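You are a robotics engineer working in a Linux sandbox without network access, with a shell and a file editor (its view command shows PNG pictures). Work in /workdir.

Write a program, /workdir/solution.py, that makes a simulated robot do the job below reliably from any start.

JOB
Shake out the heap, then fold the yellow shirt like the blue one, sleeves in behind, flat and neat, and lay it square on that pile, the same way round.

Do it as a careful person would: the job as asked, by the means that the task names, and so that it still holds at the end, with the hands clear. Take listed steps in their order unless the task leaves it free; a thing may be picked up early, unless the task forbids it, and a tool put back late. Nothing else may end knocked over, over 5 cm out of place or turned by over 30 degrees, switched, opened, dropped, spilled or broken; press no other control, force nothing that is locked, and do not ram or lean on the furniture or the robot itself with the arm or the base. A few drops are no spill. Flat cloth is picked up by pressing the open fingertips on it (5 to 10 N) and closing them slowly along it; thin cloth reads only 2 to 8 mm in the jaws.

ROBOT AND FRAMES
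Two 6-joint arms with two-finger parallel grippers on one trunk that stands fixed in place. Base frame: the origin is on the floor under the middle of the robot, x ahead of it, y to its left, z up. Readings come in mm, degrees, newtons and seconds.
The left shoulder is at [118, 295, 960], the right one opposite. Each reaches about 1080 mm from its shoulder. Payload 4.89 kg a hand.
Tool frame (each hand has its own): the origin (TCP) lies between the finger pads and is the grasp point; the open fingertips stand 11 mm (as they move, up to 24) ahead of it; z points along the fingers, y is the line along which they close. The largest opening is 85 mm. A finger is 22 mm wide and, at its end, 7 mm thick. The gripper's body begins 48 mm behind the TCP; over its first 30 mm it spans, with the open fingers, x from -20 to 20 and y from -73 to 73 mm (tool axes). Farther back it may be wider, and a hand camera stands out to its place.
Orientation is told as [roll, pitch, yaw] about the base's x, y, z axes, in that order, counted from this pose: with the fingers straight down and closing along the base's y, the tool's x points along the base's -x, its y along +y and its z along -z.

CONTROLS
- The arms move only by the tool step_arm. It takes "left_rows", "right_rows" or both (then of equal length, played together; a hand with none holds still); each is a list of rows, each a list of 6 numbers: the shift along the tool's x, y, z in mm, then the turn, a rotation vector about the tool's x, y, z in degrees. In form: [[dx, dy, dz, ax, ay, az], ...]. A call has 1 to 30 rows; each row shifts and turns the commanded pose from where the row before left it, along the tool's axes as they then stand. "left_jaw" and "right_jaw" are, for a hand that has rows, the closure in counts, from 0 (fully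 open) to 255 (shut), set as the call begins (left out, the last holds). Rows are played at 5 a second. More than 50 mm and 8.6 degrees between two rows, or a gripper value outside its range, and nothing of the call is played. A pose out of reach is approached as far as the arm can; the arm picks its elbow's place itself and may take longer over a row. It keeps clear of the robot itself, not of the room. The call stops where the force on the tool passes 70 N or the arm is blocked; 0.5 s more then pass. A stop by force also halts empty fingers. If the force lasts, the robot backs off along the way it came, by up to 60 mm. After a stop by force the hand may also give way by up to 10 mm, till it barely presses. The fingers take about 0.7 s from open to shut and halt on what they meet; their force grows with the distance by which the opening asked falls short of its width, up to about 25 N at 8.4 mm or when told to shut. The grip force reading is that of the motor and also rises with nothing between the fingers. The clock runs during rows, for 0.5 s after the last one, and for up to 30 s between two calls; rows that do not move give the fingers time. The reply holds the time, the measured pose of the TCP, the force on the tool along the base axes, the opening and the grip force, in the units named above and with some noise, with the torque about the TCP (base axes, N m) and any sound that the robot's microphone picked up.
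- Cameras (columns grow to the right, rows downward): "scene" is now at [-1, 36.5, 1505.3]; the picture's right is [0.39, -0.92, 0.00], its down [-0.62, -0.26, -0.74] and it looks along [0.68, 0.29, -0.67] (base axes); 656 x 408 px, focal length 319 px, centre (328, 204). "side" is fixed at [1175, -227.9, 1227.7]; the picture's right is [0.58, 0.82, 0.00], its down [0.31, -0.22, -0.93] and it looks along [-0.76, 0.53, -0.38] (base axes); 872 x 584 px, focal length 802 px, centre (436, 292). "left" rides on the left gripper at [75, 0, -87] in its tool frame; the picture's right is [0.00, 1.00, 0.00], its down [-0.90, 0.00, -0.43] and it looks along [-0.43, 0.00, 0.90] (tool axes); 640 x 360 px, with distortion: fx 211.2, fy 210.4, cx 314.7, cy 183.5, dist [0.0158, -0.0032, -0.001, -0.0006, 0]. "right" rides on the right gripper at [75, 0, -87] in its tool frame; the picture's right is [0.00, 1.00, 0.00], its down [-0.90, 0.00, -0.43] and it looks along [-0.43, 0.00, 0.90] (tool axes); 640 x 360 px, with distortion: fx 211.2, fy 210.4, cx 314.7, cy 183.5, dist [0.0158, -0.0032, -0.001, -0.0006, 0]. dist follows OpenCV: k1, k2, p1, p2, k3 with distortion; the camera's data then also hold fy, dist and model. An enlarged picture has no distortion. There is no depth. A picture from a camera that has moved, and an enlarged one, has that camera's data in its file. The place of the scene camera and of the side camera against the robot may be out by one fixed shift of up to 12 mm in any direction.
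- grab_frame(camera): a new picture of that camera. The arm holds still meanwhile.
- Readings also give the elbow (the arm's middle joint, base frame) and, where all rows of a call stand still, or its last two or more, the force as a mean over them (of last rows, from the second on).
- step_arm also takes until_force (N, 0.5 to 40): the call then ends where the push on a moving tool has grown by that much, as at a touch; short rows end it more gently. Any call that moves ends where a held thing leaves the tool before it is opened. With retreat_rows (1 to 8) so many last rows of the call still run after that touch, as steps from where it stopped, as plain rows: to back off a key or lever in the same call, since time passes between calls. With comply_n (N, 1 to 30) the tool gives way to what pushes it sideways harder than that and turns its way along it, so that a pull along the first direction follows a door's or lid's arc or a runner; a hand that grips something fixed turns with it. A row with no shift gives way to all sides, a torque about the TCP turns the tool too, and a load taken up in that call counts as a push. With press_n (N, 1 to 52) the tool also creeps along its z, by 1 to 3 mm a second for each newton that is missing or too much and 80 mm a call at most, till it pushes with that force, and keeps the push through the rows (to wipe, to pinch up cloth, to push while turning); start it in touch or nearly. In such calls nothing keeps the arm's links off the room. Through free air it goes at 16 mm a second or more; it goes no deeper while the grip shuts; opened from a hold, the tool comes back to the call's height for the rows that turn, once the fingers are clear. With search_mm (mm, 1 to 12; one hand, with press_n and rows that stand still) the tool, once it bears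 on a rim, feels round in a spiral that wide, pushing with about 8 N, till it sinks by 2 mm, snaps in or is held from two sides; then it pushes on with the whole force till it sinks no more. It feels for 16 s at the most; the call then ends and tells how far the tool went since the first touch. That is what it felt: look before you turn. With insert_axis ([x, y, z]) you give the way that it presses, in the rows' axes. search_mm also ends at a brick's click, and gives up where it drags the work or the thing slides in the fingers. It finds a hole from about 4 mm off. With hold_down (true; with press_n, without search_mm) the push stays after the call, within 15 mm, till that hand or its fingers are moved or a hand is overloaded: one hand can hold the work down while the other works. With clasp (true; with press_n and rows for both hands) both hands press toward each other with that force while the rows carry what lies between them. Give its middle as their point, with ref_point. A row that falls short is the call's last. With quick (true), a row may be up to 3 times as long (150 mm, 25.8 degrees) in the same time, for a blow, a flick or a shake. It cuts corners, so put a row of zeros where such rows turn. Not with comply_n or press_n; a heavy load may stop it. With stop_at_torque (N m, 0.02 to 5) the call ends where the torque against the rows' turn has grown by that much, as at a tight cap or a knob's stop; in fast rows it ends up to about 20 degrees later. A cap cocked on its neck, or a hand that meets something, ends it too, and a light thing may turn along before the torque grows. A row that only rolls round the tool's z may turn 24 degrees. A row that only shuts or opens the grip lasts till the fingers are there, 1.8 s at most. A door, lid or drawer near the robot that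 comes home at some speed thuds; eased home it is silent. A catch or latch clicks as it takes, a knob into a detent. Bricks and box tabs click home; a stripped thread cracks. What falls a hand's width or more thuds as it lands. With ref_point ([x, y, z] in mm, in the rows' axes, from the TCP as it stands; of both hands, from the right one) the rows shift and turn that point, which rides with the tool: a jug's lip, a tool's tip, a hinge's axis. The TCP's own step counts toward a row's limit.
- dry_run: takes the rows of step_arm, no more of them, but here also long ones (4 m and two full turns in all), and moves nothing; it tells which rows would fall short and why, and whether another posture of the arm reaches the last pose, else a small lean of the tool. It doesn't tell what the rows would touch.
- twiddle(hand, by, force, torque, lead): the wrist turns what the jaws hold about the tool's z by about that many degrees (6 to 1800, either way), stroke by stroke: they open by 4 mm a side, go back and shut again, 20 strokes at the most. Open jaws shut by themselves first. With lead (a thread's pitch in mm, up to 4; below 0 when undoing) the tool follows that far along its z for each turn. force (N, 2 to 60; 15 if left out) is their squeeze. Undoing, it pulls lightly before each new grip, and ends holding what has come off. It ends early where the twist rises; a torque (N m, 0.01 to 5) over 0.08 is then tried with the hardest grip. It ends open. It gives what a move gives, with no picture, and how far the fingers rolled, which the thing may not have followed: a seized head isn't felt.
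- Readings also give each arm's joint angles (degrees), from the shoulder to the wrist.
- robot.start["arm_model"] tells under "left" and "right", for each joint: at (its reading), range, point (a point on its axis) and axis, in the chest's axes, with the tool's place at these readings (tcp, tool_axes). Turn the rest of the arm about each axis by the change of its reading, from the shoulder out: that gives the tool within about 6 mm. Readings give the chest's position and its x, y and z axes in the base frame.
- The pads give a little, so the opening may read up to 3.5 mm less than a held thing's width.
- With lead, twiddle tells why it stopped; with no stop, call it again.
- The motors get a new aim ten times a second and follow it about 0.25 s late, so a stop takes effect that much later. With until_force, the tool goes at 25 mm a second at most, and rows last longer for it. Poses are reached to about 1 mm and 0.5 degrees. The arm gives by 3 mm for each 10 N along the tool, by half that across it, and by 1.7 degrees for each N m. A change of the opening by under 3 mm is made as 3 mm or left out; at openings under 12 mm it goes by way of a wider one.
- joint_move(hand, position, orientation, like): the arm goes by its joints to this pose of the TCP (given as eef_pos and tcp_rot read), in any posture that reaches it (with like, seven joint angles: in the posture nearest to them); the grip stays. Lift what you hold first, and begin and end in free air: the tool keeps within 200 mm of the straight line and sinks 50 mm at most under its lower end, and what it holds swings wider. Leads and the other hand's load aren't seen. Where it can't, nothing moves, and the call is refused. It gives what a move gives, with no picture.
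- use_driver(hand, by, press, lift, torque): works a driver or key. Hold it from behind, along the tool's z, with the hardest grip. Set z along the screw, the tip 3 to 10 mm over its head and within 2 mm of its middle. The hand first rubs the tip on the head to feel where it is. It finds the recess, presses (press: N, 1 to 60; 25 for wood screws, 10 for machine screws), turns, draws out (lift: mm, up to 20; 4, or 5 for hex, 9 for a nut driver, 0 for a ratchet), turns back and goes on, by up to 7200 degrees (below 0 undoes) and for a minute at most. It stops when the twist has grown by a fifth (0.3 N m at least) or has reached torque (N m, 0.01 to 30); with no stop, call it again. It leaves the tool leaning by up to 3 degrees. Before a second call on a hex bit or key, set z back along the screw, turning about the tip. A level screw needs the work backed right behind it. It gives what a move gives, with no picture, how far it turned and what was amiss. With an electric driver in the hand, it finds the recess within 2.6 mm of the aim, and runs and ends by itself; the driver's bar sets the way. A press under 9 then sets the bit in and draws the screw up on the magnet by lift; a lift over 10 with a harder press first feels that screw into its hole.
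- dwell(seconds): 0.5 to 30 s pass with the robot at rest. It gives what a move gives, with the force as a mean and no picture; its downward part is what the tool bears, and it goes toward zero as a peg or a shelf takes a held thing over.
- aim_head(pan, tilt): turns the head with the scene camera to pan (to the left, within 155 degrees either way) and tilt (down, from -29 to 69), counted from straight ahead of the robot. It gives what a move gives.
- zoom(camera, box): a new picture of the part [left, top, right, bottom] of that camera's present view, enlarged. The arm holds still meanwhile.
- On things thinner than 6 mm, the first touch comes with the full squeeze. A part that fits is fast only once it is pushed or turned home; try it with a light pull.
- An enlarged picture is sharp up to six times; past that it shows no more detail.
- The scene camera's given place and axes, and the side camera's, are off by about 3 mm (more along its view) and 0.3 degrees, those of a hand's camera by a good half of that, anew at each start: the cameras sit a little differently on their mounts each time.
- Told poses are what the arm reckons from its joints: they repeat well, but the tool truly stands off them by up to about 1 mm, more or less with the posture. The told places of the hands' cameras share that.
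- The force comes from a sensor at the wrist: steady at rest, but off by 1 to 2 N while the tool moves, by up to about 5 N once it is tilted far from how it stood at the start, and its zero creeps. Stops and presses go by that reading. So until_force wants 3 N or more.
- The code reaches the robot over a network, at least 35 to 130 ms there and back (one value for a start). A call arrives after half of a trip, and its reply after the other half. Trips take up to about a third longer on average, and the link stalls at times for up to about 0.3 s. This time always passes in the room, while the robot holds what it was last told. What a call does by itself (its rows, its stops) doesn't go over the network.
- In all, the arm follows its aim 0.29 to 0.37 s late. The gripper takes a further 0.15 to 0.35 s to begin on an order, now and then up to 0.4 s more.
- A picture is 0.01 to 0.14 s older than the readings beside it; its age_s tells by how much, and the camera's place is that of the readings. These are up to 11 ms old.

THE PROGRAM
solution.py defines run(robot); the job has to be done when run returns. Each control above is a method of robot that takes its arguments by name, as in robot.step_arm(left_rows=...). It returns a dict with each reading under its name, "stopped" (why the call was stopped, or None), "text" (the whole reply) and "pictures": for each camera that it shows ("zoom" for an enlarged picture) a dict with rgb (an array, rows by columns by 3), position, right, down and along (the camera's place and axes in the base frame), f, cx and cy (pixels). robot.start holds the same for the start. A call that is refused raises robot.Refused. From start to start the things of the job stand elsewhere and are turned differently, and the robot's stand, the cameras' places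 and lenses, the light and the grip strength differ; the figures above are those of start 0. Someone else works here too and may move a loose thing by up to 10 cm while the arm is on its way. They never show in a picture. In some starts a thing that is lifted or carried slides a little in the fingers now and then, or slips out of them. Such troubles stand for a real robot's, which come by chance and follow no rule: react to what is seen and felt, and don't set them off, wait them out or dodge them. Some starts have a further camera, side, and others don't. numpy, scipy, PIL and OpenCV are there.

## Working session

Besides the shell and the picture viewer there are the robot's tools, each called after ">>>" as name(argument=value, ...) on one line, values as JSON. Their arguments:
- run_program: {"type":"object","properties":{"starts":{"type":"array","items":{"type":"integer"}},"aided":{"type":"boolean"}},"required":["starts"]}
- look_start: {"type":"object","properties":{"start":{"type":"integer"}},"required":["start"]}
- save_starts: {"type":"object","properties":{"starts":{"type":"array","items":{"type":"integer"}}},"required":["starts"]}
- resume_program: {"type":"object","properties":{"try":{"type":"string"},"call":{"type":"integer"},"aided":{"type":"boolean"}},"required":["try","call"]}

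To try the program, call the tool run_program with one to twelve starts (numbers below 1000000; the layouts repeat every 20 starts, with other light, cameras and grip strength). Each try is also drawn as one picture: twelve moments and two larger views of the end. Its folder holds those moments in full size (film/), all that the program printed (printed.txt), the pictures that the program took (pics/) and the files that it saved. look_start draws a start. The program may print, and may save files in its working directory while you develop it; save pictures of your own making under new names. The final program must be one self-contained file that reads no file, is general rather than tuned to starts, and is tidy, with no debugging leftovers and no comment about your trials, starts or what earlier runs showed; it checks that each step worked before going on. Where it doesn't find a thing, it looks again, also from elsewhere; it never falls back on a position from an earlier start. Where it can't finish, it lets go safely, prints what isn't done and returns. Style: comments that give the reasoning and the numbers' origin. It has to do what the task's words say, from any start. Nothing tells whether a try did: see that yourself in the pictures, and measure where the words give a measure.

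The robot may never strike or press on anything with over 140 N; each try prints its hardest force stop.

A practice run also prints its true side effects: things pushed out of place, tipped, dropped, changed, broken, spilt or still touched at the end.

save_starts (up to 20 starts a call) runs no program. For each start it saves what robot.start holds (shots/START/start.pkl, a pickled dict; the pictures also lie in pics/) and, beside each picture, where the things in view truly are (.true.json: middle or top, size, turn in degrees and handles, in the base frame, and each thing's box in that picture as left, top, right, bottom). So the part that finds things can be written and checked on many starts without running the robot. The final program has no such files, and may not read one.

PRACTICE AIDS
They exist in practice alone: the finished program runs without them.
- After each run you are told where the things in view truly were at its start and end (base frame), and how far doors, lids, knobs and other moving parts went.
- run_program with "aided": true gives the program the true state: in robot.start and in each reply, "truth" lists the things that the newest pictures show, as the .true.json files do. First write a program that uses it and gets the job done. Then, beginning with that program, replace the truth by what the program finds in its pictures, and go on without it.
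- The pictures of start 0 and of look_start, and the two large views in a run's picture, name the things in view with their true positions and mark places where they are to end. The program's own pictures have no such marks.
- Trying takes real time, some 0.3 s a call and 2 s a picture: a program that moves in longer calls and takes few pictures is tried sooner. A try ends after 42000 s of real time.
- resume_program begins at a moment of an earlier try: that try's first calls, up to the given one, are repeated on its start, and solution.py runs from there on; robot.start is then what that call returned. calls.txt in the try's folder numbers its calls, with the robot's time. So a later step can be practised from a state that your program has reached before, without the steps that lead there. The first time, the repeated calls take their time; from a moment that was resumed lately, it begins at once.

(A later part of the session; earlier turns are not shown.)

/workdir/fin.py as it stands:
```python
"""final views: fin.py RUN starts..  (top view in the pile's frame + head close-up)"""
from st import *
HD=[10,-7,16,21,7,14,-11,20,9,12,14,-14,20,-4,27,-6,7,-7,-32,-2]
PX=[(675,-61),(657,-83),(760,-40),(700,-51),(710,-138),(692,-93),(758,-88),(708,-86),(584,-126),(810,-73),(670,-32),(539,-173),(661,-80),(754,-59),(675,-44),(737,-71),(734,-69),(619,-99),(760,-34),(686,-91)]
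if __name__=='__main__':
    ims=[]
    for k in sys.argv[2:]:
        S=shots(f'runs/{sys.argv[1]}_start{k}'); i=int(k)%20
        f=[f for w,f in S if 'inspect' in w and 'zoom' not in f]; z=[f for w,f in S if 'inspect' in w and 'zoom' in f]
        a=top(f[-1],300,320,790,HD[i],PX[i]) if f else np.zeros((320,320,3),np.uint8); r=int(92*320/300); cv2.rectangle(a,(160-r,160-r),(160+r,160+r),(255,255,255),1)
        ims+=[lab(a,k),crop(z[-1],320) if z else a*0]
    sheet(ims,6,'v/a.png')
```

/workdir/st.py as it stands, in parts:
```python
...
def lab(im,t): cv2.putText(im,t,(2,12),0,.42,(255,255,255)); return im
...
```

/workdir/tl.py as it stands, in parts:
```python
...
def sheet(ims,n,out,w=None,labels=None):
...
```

View /workdir/runs/021_start214/film.png

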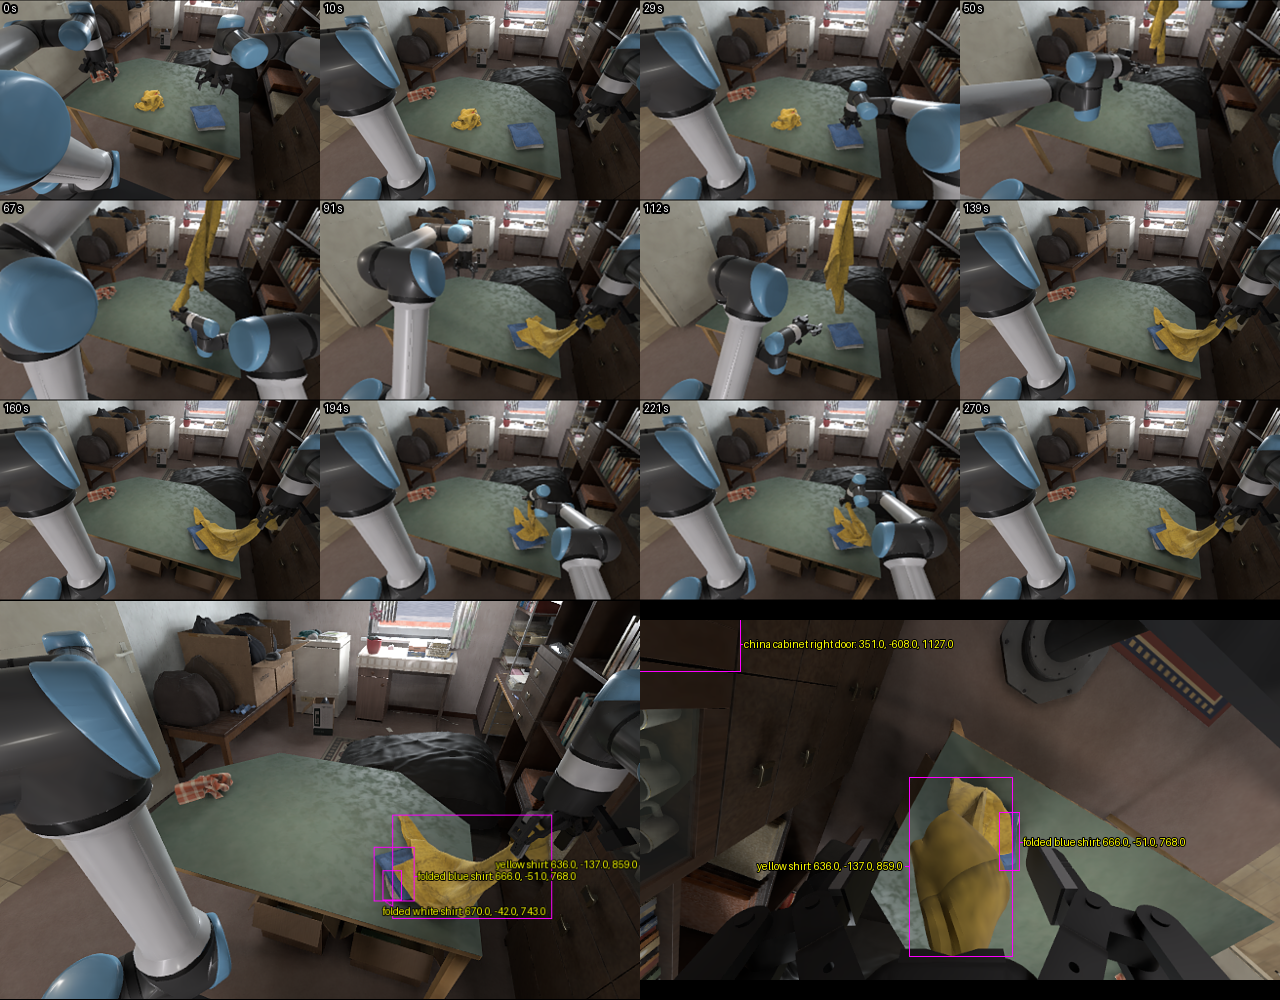

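```bash
cd /workdir && grep "^#\|truth" runs/021_start214/log.txt | sed 's/attempt>//; s/fold_and_stack>//' | awk 'NR>86' | grep step | cut -c1-40,60-200 | sed -n '1,14p'; python3 -c "
import cv2; print(cv2.imread('runs/021_start256/film.png').shape)"; for s in 239 256 252 241 209 248 211 233 225 237 222; do echo "== $s"; grep -E '^(final|second|clamp|out)' runs/021_start$s/log.txt | cut -c1-140; done
```

```text
#87 take_cuffs>lift_heap>spot_on_heap>lo'quick': True, 'right_jaw': 0} t=140.6 real=5677 | l [490, 720, 1105] [0, 0, 0] F[-0.4, -0.4, -0.4] w84.7 | r [774, -141, 1036] [0, 10, 20] F
#89 take_cuffs>lift_heap>pinch>go step 3ight_jaw': 129} t=142.7 real=5806 | l [491, 720, 1105] [0, 0, 0] F[0.0, -0.4, -0.3] w84.7 | r [924, -73, 782] [0, -12, 22] F[-0.1, -0.9, 0.4]
#90 take_cuffs>lift_heap>pinch step 2 {}| r [926, -71, 761] [0, -12, 22] F[-0.2, -0.1, 0.8] w41.4 
#91 take_cuffs>lift_heap>pinch step 2 {'_jaw': 255} t=146.5 real=6050 | r [927, -71, 755] [0, -12, 22] F[-2.7, -1.4, 6.3] w0.0 
#92 take_cuffs>lift_heap>pinch step 3 {}| r [925, -71, 781] [0, -12, 22] F[0.0, -0.6, 0.5] w0.0 
#93 take_cuffs>lift_heap>pinch>grip step} t=149.8 real=6347 | r [925, -71, 781] [0, -12, 22] F[0.2, -0.7, 0.4] w56.6 
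#94 take_cuffs>lift_heap>pinch step 2 {}| r [925, -71, 758] [0, -12, 22] F[0.3, -0.8, 1.4] w56.2 
#95 take_cuffs>lift_heap>pinch step 2 {'t_jaw': 255} t=153.5 real=6608 | r [926, -70, 755] [0, -12, 22] F[-2.4, -1.5, 9.3] w0.0 
#96 take_cuffs>lift_heap>pinch step 3 {}| r [925, -72, 777] [0, -12, 22] F[-0.3, -0.3, 0.1] w0.0 
#97 take_cuffs>lift_heap>pinch>grip step} t=156.9 real=6835 | r [925, -72, 777] [0, -12, 22] F[-0.7, -0.6, 0.1] w70.3 
#98 put_down>go step 5 {'quick': True} tl [491, 720, 1104] [0, 0, 0] F[0.0, -0.1, -0.2] w84.7 | r [490, -234, 1100] [0, 0, 30] F[0.1, 0.0, -1.2] w70.3 
#100 take_cuffs>lift_heap>spot_on_heap>o'quick': True} t=159.9 real=6970 | l [491, 720, 1104] [0, 0, 0] F[-0.2, -0.2, -0.1] w84.7 | r [490, -230, 1104] [0, 0, 30] F[-0.2, -0.5, -0.9
#102 take_cuffs>lift_heap>spot_on_heap>l{'quick': True, 'right_jaw': 0} t=162.4 real=7071 | l [491, 720, 1104] [0, 0, 0] F[-0.2, -0.2, -0.1] w84.7 | r [778, -143, 1036] [0, 10, 20] 
#104 take_cuffs>lift_heap>pinch>go step right_jaw': 129} t=164.2 real=7163 | l [492, 720, 1104] [0, 0, 0] F[-0.1, -0.2, 0.4] w84.7 | r [999, -94, 784] [0, -24, 19] F[0.0, -1.1, 0.8]
(1000, 1280, 3)
== 239
second [720.0, 47.9, 729.8] 91.32 24.14 260.8 3.61
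out 6.44 59.89
clamp 40 15 0 115.06 140.36
final [[-104.2, 72.8], [-90.9, 89.3]] [[-107.2, 83.8], [-92.3, 92.8]] 181.66 178.42 0 1097 [-63.87, 7.5]
second [712.6, 42.8, 729.8] 90.0 29.58 263.58 6.0
out 5.69 54.58
clamp 40 9 0 120.89 144.09
final [[-100.2, 78.2], [-90.3, 100.2]] [[-106.8, 91.7], [-101.8, 114.7]] 180.58 176.41 0 1085 [-43.22, 21.94]
== 256
second [711.2, 82.3, 729.7] 90.24 38.46 280.93 3.36
out 6.59 330.4
clamp 40 15 0 120.0 140.0
final [[-80.9, 97.1], [-88.8, 86.3]] [[-84.8, 118.0], [-93.4, 96.1]] 181.02 177.37 0 1137 [-29.94, 3.99]
== 252
second [717.3, 96.7, 729.7] 90.57 21.48 276.58 2.45
out 11.3 176.47
clamp 35 9 0 96.03 142.46
final [[-92.3, 81.4], [-86.0, 97.5]] [[-93.5, 92.3], [-91.2, 101.4]] 178.63 174.86 0 1098 [-51.39, 23.01]
== 241
second [707.6, 64.9, 729.8] 90.0 39.57 281.57 12.0
out 12.87 332.02
clamp 40 9 0 129.84 142.34
final [[-89.5, 81.6], [-93.0, 93.0]] [[-93.8, 92.6], [-97.8, 97.0]] 180.13 176.43 0 1139 [-54.61, 10.26]
== 209
second [743.1, 70.3, 730.3] 91.76 -3.36 257.89 29.25
second [740.3, 62.4, 730.3] 90.91 21.2 259.24 5.52
out 11.41 167.25
clamp 50 15 0 107.0 144.0
final [[-84.0, 92.5], [-87.9, 98.0]] [[-85.3, 104.4], [-92.7, 102.5]] 181.69 178.79 0 1093 [-41.75, 16.55]
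== 248
second [708.6, 41.8, 730.2] 90.6 24.78 275.92 0.37
out 6.79 326.01
clamp 35 9 0 88.47 143.31
final [[-93.2, 81.9], [-72.7, 102.9]] [[-95.6, 97.9], [-84.6, 110.8]] 180.96 176.33 0 1161 [-48.01, 28.35]
== 211
second [714.7, 15.3, 729.9] 90.66 4.83 254.24 20.25
out 24.76 59.69
out 21.71 160.61
out 11.74 101.7
clamp 30 9 0 55.06 147.85
final [[-72.8, 89.3], [-100.7, 91.2]] [[-78.1, 97.4], [-103.7, 97.8]] 180.29 176.13 0 1076 [-28.52, 15.53]
second [711.2, -24.1, 729.9] 90.0 17.87 269.87 0.0
out 6.8 46.0
clamp 30 9 0 57.09 139.09
final [[-86.1, 83.5], [-93.6, 89.3]] [[-87.7, 90.0], [-100.8, 96.5]] 180.39 176.62 0 1046 [-47.62, 8.24]
== 233
second [704.5, 96.8, 729.1] 90.0 34.33 280.33 8.0
out 9.17 331.51
clamp 40 9 0 141.41 129.68
final [[-93.1, 78.4], [-86.5, 88.1]] [[-94.2, 84.5], [-90.6, 91.4]] 178.29 174.9 0 1040 [-63.1, 7.01]
== 225
second [705.1, 65.1, 729.9] 90.0 37.94 267.94 6.0
out 8.12 221.34
clamp 35 9 0 86.47 132.25
final [[-91.5, 79.7], [-86.1, 88.7]] [[-96.2, 85.2], [-89.6, 90.7]] 180.27 176.14 0 1115 [-57.79, 4.17]
== 237
second [710.7, 59.1, 729.6] 90.0 36.89 272.89 10.0
out 11.19 30.14
clamp 35 9 10 115.88 148.09
final [[-85.1, 99.2], [-87.1, 95.4]] [[-88.6, 115.1], [-100.3, 104.3]] 180.5 176.17 0 1135 [-37.9, 21.87]
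== 222
second [708.7, 111.1, 729.9] 90.0 35.53 281.53 6.0
out 6.27 47.25
clamp 40 9 0 135.41 145.17
final [[-95.7, 80.3], [-95.1, 90.5]] [[-97.0, 89.3], [-100.9, 93.3]] 180.92 178.45 0 1167 [-57.27, 2.24]
```

```bash
cd /workdir && export OMP_NUM_THREADS=1; cat > ends.py <<'E'
"""ends.py RUN starts: measures from the log's final lines + truth; end views from film.png"""
from fin import *
ims=[]
for k in sys.argv[2:]:
    im=cv2.imread(f'runs/{sys.argv[1]}_start{k}/film.png')[600:]
    for part in(im[:,:640],im[:,640:]):
        h=cv2.cvtColor(part,cv2.COLOR_BGR2HSV); m=cv2.morphologyEx(((h[...,0]>14)&(h[...,0]<33)&(h[...,1]>110)&(h[...,2]>90)).astype(np.uint8),cv2.MORPH_OPEN,np.ones((7,7)))
        n,l,st,c=cv2.connectedComponentsWithStats(m)
        if n<2: ims.append(np.zeros((300,300,3),np.uint8)); continue
        i=1+st[1:,4].argmax(); r=int(max(st[i,2:4])*1.4); ims.append(lab(cv2.resize(cv2.getRectSubPix(part,(r,r),tuple(c[i])),(300,300),interpolation=cv2.INTER_CUBIC),k))
sheet(ims,6,'v/a.png')
E
python3 ends.py 021 239 256 252 241 209 248 211 233 225 237 222; python3 - <<'E'
import numpy as np
from fin import *
D={239:((657,-89),(762,-81)),256:((721,-65),(831,-48)),252:((637,-91),(742,-62)),241:((634,-73),(737,-90)),209:((797,-77),(904,-62)),248:((557,-149),(666,-124)),211:((521,-163),(613,-182)),233:((725,-52),(824,-64)),225:((665,-95),(768,-70)),237:((604,-99),(721,-107)),222:((733,-41),(834,-13))}
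for k,(c,n) in D.items():
    A=np.array([lv(HD[k%20])[:2],lv(HD[k%20]-90)[:2]]); a,b=A@(np.array(c)-PX[k%20]),A@(np.array(n)-PX[k%20]); print(k,'centre',a.round(),'neck',b.round(),'axis',round(np.degrees(np.arctan2(*(b-a)[::-1]))))
E
```

```text
239 centre [-29.  -1.] neck [ 76. -13.] axis -6
256 centre [-12.  -6.] neck [99. -9.] axis -2
252 centre [-26.   2.] neck [82. 11.] axis 5
241 centre [-24.  -7.] neck [80. -3.] axis 2
209 centre [-14.   1.] neck [94.  9.] axis 4
248 centre [-30.  18.] neck [81. 11.] axis -4
211 centre [-20.  -5.] neck [74. -9.] axis -2
233 centre [-29.  -5.] neck [70.  0.] axis 3
225 centre [-27.  -5.] neck [79. -4.] axis 0
237 centre [-15.   2.] neck [102.  -4.] axis -3
222 centre [-26.  -6.] neck [79. -6.] axis 1
```

View /workdir/v/a.png

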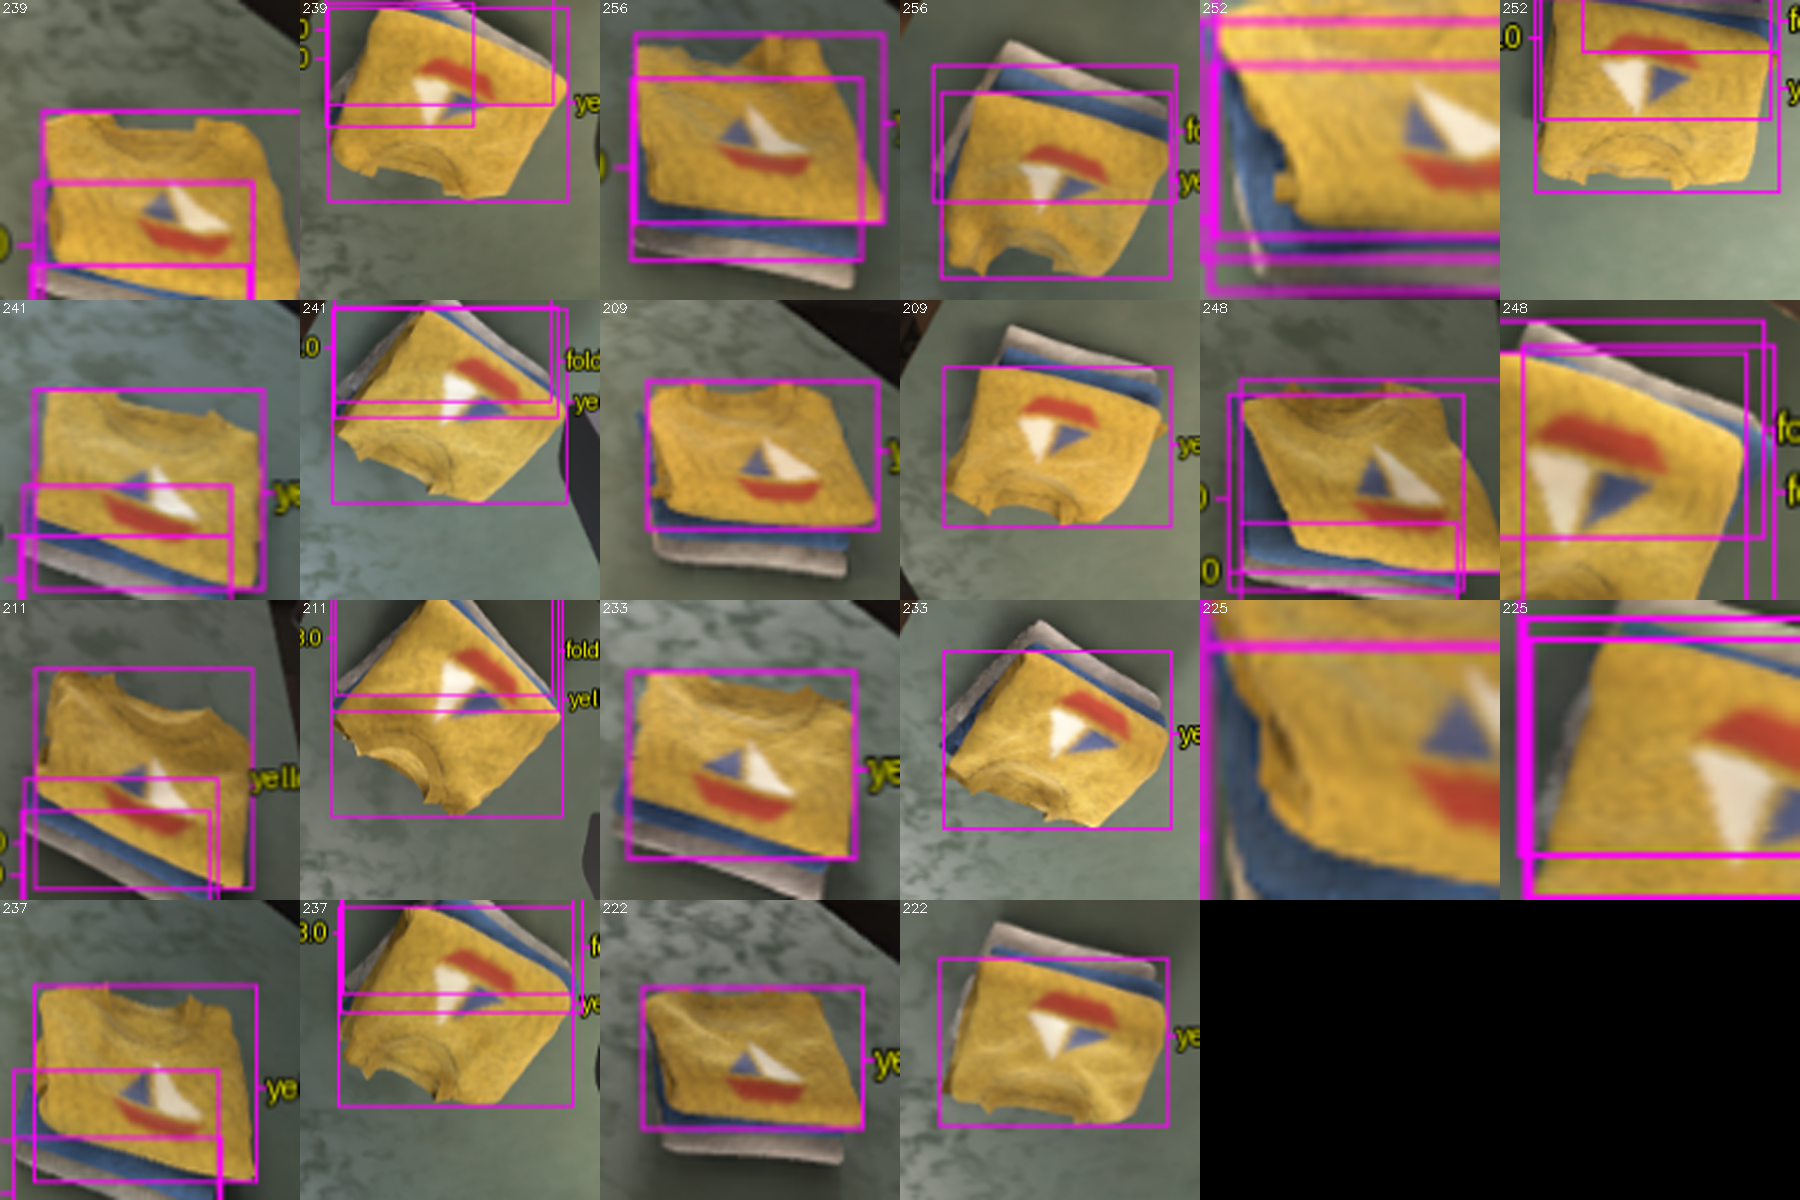

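```bash
cd /workdir; ls; cat final.sh; wc -l src/*.py; cat src/a_core.py
```

```text
cloth.py
col.py
ed.py
ends.py
exp
fin.py
final.sh
flats.py
free.py
jit.py
judge.py
mk.sh
mock.py
pics
reach.py
runs
shots
sim.py
simfin.py
simtest.py
solution.py
src
st.py
stack.py
start0
t3.py
t_tips.py
tl.py
tru.py
v
#!/bin/bash
cd /workdir; cat src/a_core.py src/b_see.py src/c_job.py src/d_fold.py | python3 -c "
import sys,re
s=sys.stdin.read()
s=re.sub(r'(?m)^ *log\(\"strip\".*\n.*\n','',s)
s=re.sub(r'(?m)^ *log\(.*\n|^.*# DEV\n','',s)
sys.stdout.write(s)" > ${1:-solution.py}
  359 src/a_core.py
  341 src/b_see.py
  378 src/c_job.py
  526 src/d_fold.py
   44 src/dev.py
    8 src/vars.py
 1656 total
"""Shake out the yellow shirt, fold it like the blue one and lay it on the pile.

1. Feel the table's height and near edge; measure the pile and find its collar.
2. Hang the heap up and take its lowest end, hand over hand, till both cuffs are held.
3. Shake it out, then lay it down, take it by the hem and draw it out face up.
4. Fold each side in behind the back with its sleeve, then the hem to the shoulders.
5. Take hem and shoulders together at the table's edge, and lay the shirt face up on the pile.

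Each step is checked by the jaws' opening, the force or a picture. After a setback the shirt
is put down and the job begins afresh. Lengths are in mm, angles in degrees, in the base frame.
"""

import itertools

import cv2
import numpy as np
from scipy import ndimage
from scipy.spatial.distance import cdist
from scipy.spatial.transform import Rotation

HANDS = ("left", "right")
SIDE = {"left": 1, "right": -1}
OTHER = {"left": "right", "right": "left"}
UP = np.array([0.0, 0.0, 1.0])
FINGERS_DOWN = np.diag([-1.0, 1.0, -1.0])
TIPS = 24.0  # the shut fingertips stand this far ahead of the TCP
WIDE = 85.0  # the largest opening
FINGER = 22.0  # a finger's width; it is 7 mm thick


class Setback(Exception):
    """A step did not work out; the text says which."""


# ---------------------------------------------------------------- geometry

def vec(*numbers):
    return np.array(numbers, float)


def norm(v):
    return float(np.linalg.norm(v))


def level(heading):
    """The horizontal unit vector with this heading (degrees from ahead to the left)."""
    angle = np.radians(heading)
    return np.stack([np.cos(angle), np.sin(angle), 0 * angle], axis=-1)


def heading_of(v):
    return np.degrees(np.arctan2(v[..., 1], v[..., 0]))


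def nearest(angle, to, period=360):
    """The angle, give or take whole periods, that lies nearest to another."""
    return to + (angle - to + period / 2) % period - period / 2


def at_height(point, z):
    return vec(point[0], point[1], z)


def pose(point, heading=0.0, lean=0.0, tilt=0.0):
    """A hand's pose as six numbers, which can be added and blended. The point is that of
    the shut fingertips. The jaws close across `heading`, with the camera behind. From
    straight down, the tips are swung forward by `lean`, which leaves both at one height,
    and to the left by `tilt`."""
    return vec(*point, heading, lean, tilt)


def swing_back(opening):
    """The tips open on an arc, which draws them back by 13 mm when wide open."""
    return 13 * (opening / WIDE) ** 2.7


def half_turned(poses):
    """The same poses of the fingers, with the camera on the other side."""
    return poses * (1, 1, 1, 1, -1, -1) + (0, 0, 0, 180, 0, 0)


def axes_of(poses):
    angles = poses[..., [3, 5, 4]] * (1, 1, -1)
    return Rotation.from_euler("ZXY", angles, degrees=True).as_matrix() @ FINGERS_DOWN


def ahead(start, distance):
    """The pose that far on along the fingers."""
    return start + pose(distance * axes_of(start)[:, 2])


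class Frame:
    """A place and a heading. On the shirt: the hem's middle, and the way to the collar."""

    def __init__(self, origin, heading):
        self.origin, self.heading = origin, float(heading)

    def at(self, along, right=0.0, up=0.0):
        return (self.origin + along * level(self.heading) + right * level(self.heading - 90)
                + up * UP)

    def local(self, points):
        return [(points - self.origin) @ level(self.heading - angle) for angle in (0, 90)]

    def moved(self, along, right=0.0, turn=0.0):
        return Frame(self.at(along, right), self.heading + turn)


def shoulder(hand):
    """Where the arm's first two axes cross, after arm_model."""
    return vec(60, 420 * SIDE[hand], 960)


class Postures:
    """An arm's elbow-up postures for a list of poses. The lengths are those of arm_model."""

    # Balls that cover the arm: two knuckles, the camera and the gripper's body (tool axes,
    # from the fingertips), then two on the wrist, four on the forearm, four on the upper arm.
    ON_HAND = np.array([(0, 45, -86), (0, -45, -86), (72, 0, -124), (0, 0, -149), (0, 0, -209)])
    RADII = np.array([26, 26, 30, 42, 42] + [58] * 6 + [70] * 3 + [90])

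    def __init__(self, hand, poses):
        points, axes, base = poses[:, :3], axes_of(poses), shoulder(hand)
        flange = points - (242 + TIPS) * axes[..., 2]
        radius = np.maximum(np.hypot(*(flange - base).T[:2]), 135)
        heading = heading_of(flange - base) + SIDE[hand] * np.degrees(np.arcsin(134 / radius))
        out, across = level(heading), level(heading + 90)
        link = np.cross(axes[..., 2], across)
        freedom = np.linalg.norm(link, axis=1)
        link /= np.maximum(freedom, 1e-6)[:, None]
        wrist = flange - 100 * link
        forward, above = np.sum((wrist - base) * out, axis=1), wrist[:, 2] - base[2]
        self.stretch = np.hypot(forward, above)
        cosine = (425 ** 2 + self.stretch ** 2 - 392 ** 2) / (2 * 425 * self.stretch)
        rise = (np.arctan2(above, forward) + np.arccos(np.clip(cosine, -1, 1)))[:, None]
        elbow = base + 425 * (np.cos(rise) * out + np.sin(rise) * UP)
        forearm_end = wrist + 127 * SIDE[hand] * across
        self.balls = np.stack([points + axes @ ball for ball in self.ON_HAND] + [flange, wrist]
                              + [forearm_end + share * (elbow - forearm_end)
                                 for share in (0, .2, .45, .7)]
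                              + [base - 138 * SIDE[hand] * across + share * (elbow - base)
                                 for share in (.25, .5, .75, 1)], axis=1)
        roll = np.degrees(np.arccos(np.clip(-np.sum(link * axes[..., 0], axis=1), -1, 1)))
        # Short of the straight arm (817 mm), of the arm's own base, the wrist's singular posture
        # and the end of its roll (172 degrees).
        self.reachable = (self.stretch < 809) & (forward > 164) & (freedom > .3) & (roll < 169)
        self.easy = (self.stretch < 796) & (forward > 172) & (freedom > .45) & (roll < 160)

    @classmethod
    def gaps(cls, first, second):
        """The clearance between each of one arm's postures and each of the other's."""
        apart = cdist(first.reshape(-1, 3), second.reshape(-1, 3))
        apart = apart.reshape(len(first), -1, len(second), len(cls.RADII))
        return ((apart - cls.RADII).min(3) - cls.RADII[:, None]).min(1)


# ---------------------------------------------------------------- moving

class Rig:
    """The robot, moved by poses in the base frame, clear of the table and the pile."""

    def __init__(self, robot):
        self.robot = robot
        self.reading = robot.start
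        self.aim = {hand: self.measured(hand) for hand in HANDS}
        self.table = -np.inf  # the table's height, once it has been felt
        self.edge = 480.0  # the x of its near edge; until it is felt, where the hands wait
        self.pile = None
        self.head_view = None
        self.casts = {}  # each camera's colour cast
        self.jaws = dict.fromkeys(HANDS, WIDE)  # the openings last asked for

    def measured(self, hand):
        swing = Rotation.from_euler("xyz", self.reading[hand + "_tcp_rot"], degrees=True)
        heading, tilt, pitch = swing.as_euler("ZXY", degrees=True)
        tcp = vec(*self.reading[hand + "_eef_pos"])
        heading = nearest(heading, heading_of(tcp - shoulder(hand)))
        return ahead(pose(tcp, heading, -pitch, tilt), TIPS)

    def opening(self, hand):
        return self.reading[hand + "_gripper_width"]

    def holds(self, *hands):
        """Shut on nothing the jaws read 0; one layer of cloth is about a millimetre."""
        return all(self.jaws[hand] == 0 and 0.6 < self.opening(hand) < 38 for hand in hands)

    def headroom(self, balls):
        """For each posture, how far the arm behind the fingers is from the table, the pile
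        and the beam that the arms stand on (with 20 mm to spare, x < 145 and z < 817)."""
        blocks = [(self.edge - balls[..., 0], self.table), (balls[..., 0] - 145, 817)]
        if self.pile:
            blocks.append((self.pile.distance(balls), self.pile.middle[2]))
        room = np.min([np.hypot(np.maximum(beside, 0), np.maximum(balls[..., 2] - top, 0))
                       for beside, top in blocks], axis=0)
        return (room - Postures.RADII).min(1)

    def settle(self, wishes, touching=False):
        """The poses that lean least from the wished ones while both arms reach and stay
        clear, and the sum of the squared leans. Hands that are touching get no further
        tilt, as that would lift one fingertip."""
        changes = np.array([pose((0, 0, 0), 0, lean, tilt) for lean in range(-72, 73, 6)
                            for tilt in ([0] if touching else range(-45, 46, 15))
                            if abs(lean) <= 48 or not touching])
        costs = changes[:, 4] ** 2 + 2 * changes[:, 5] ** 2
        choices = []
        for hand, wish in wishes.items():
            arm = Postures(hand, wish + changes)
            good = np.flatnonzero(arm.easy & (self.headroom(arm.balls) > 6))
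            good = good[np.argsort(costs[good], kind="stable")[:36]]
            if not len(good):
                return None, np.inf
            choices.append((good, arm.balls[good]))
        total = costs[choices[0][0]]
        if len(choices) == 2:
            total = total[:, None] + costs[choices[1][0]]
            total[Postures.gaps(choices[0][1], choices[1][1]) < 12] = np.inf
        best = np.unravel_index(np.argmin(total), total.shape)
        return {hand: wishes[hand] + changes[good[index]]
                for hand, (good, _), index in zip(wishes, choices, best)}, total[best]

    def plan(self, ways, touching=(), empty=False):
        """Settle each stop of the hands' ways; `touching` numbers the stops on the cloth.
        Hands that are still empty may do it all turned half round. None if nothing fits."""
        best, least = None, np.inf
        for turns in itertools.product({False, empty}, repeat=len(ways)):
            turned = {}
            for (hand, way), turn in zip(ways.items(), turns):
                turned[hand] = way = half_turned(np.array(way)) if turn else np.array(way)
                about = heading_of(way[0, :3] - shoulder(hand)) if empty else self.aim[hand][3]
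                way[:, 3] += nearest(way[0, 3], about) - way[0, 3]
            # A wrist that has far to roll costs time: 90 degrees count as 13 of lean.
            cost = sum(2 * abs(way[0, 3] - self.aim[hand][3]) for hand, way in turned.items())
            stops = []
            for index, wishes in enumerate(zip(*turned.values())):
                stop, price = self.settle(dict(zip(ways, wishes)), index in touching)
                stops.append(stop)
                cost += price * (1 if index in touching else .2)
                if cost >= least:
                    break
            else:
                best, least = {hand: [stop[hand] for stop in stops] for hand in ways}, cost
        return best

    def tracks(self, ways, speed, smooth=1, wait=0, rest=0):
        """One pose a row for each hand, in step through the stops at up to `speed` mm/s.
        `smooth` averages the progress over so many rows: over one period of its swing,
        that leaves hanging cloth at rest. `wait` and `rest` rows stand still at the
        beginning and at the end."""
        legs = max(len(way) for way in ways.values())
        ways = {hand: np.array([self.aim[hand], *way] + [way[-1]] * (legs - len(way)))
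                for hand, way in ways.items()}
        steps = np.diff(np.array(list(ways.values())), axis=1)
        turning = np.abs(steps[..., 3:]).sum(2)
        # The TCP's step counts, which a turn about the tips adds to: 0.42 mm a degree.
        rows = np.maximum(np.linalg.norm(steps[..., :3], axis=2) * 5 / speed,
                          turning / (22 if speed > 230 else 8.4)).max(0)
        marks = np.concatenate([[0], np.cumsum(np.maximum(rows, 1e-3))])
        count = int(np.ceil(marks[-1]))
        pace = np.convolve(np.full(count, marks[-1] / count), np.full(smooth, 1 / smooth))
        progress = np.cumsum(np.pad(pace, (wait, rest)))
        return {hand: np.stack([np.interp(progress, marks, column) for column in way.T], axis=1)
                for hand, way in ways.items()}

    def clear(self, tracks):
        """Whether the arms can follow the tracks without meeting anything."""
        count = len(next(iter(tracks.values())))
        arms = {hand: Postures(hand, tracks.get(hand, np.tile(self.aim[hand], (count, 1))))
                for hand in HANDS}
        return (Postures.gaps(arms["left"].balls, arms["right"].balls).diagonal().min() > -4
                and all(arms[hand].reachable.all() and self.headroom(arms[hand].balls).min() > 0
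                        for hand in tracks))

    def play(self, tracks, jaws=None, pressing=False, **options):
        """Play the tracks; `jaws` gives openings in mm, and `pressing` says that the hands may
        come to bear on something. Tells whether they got to the end."""
        for first in range(0, len(next(iter(tracks.values()))), 30):
            order = dict(options)
            for hand, track in tracks.items():
                poses = np.array([self.aim[hand], *track[first:first + 30]])
                axes = axes_of(poses)
                back = axes[:-1].transpose(0, 2, 1)
                shifts = back @ np.diff(poses[:, :3] - TIPS * axes[..., 2], axis=0)[..., None]
                turns = Rotation.from_matrix(back @ axes[1:]).as_rotvec(degrees=True)
                order[hand + "_rows"] = np.hstack([shifts[..., 0], turns]).tolist()
                if jaws and hand in jaws:
                    self.jaws[hand] = jaws[hand]
                    order[hand + "_jaw"] = int(round(255 * (1 - jaws[hand] / WIDE)))
            self.reading = self.robot.step_arm(**order)
            arrived = not self.reading["stopped"]
            for hand in tracks:
                self.aim[hand] = tracks[hand][first:first + 30][-1]
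                # Rows count from the commanded pose. That is the aim unless the call was cut
                # short; under a push it lies deeper than the hand by what the arm gives.
                now = self.measured(hand)
                now[3] = nearest(now[3], self.aim[hand][3])
                miss, twist = norm((now - self.aim[hand])[:3]), norm((now - self.aim[hand])[3:])
                if "press_n" in options and not self.reading["stopped"]:
                    self.aim[hand] = ahead(now, .35 * options["press_n"])
                elif self.reading["stopped"] or twist > 2 or miss > (12 if pressing else 2.5):
                    self.aim[hand] = now
                arrived = arrived and miss < 20 and twist < 8
            if not arrived:
                return False
        return True

    def repaired(self, ways):
        """The ways, if need be with settled stops put in between till they are clear."""
        for _ in range(3):
            if not ways or self.clear(self.tracks(ways, 240)):
                return ways
            ways = self.plan({hand: [stop for last, coming in zip([self.aim[hand], *way], way)
                                     for stop in ((last + coming) / 2, coming)]
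                              for hand, way in ways.items()})
        return None

    def move(self, ways, speed=230, jaws=None, smooth=1, wait=0, rest=0, **options):
        """Move the hands through their stops. Tells whether they got to the end."""
        ways = self.repaired(ways)
        if not ways:
            raise Setback("the arms found no clear way")
        if speed > 230:
            options["quick"] = True
        return self.play(self.tracks(ways, speed, smooth, wait, rest), jaws, **options)

    def in_turns(self, ways):
        """The ways for both hands at once if that is clear, else for one after the other."""
        for first in (None, *ways):
            order = {hand: way if not first else way + [way[-1]] if hand == first else
                     [way[0]] + way for hand, way in ways.items()}
            if self.clear(self.tracks(order, 240)):
                return order
        return self.repaired(ways)

    def grip(self, jaws, rows=5):
        """Set the openings. Five rows cover the gripper's delay and its stroke. They sway by a
        hair, because rows that stand still would each wait for the fingers."""
        sway = np.outer(np.arange(rows)[::-1] % 2, pose((.3, 0, 0)))
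        self.play({hand: self.aim[hand] + sway for hand in jaws}, jaws)

    def picture(self, camera):
        picture = self.robot.grab_frame(camera=camera)["pictures"][camera]
        view = View(picture, self.casts.get(camera))
        self.casts[camera] = view.cast
        return view

    def turn_head(self, pan, tilt):
        self.robot.aim_head(pan=float(pan), tilt=float(tilt))
        self.head_view = self.picture("scene")

    def close_up(self, points):
        """An enlarged picture from the head that takes in all these points."""
        pixels = self.head_view.pixels(np.array(points))
        size = vec(*self.head_view.rgb.shape[1::-1])
        low, high = np.clip(pixels.min(0), 0, size - 40), np.clip(pixels.max(0), 40, size)
        box = [int(number) for number in (*low, *high)]
        picture = self.robot.zoom(camera="scene", box=box)["pictures"]["zoom"]
        return View(picture, self.head_view.cast)
```

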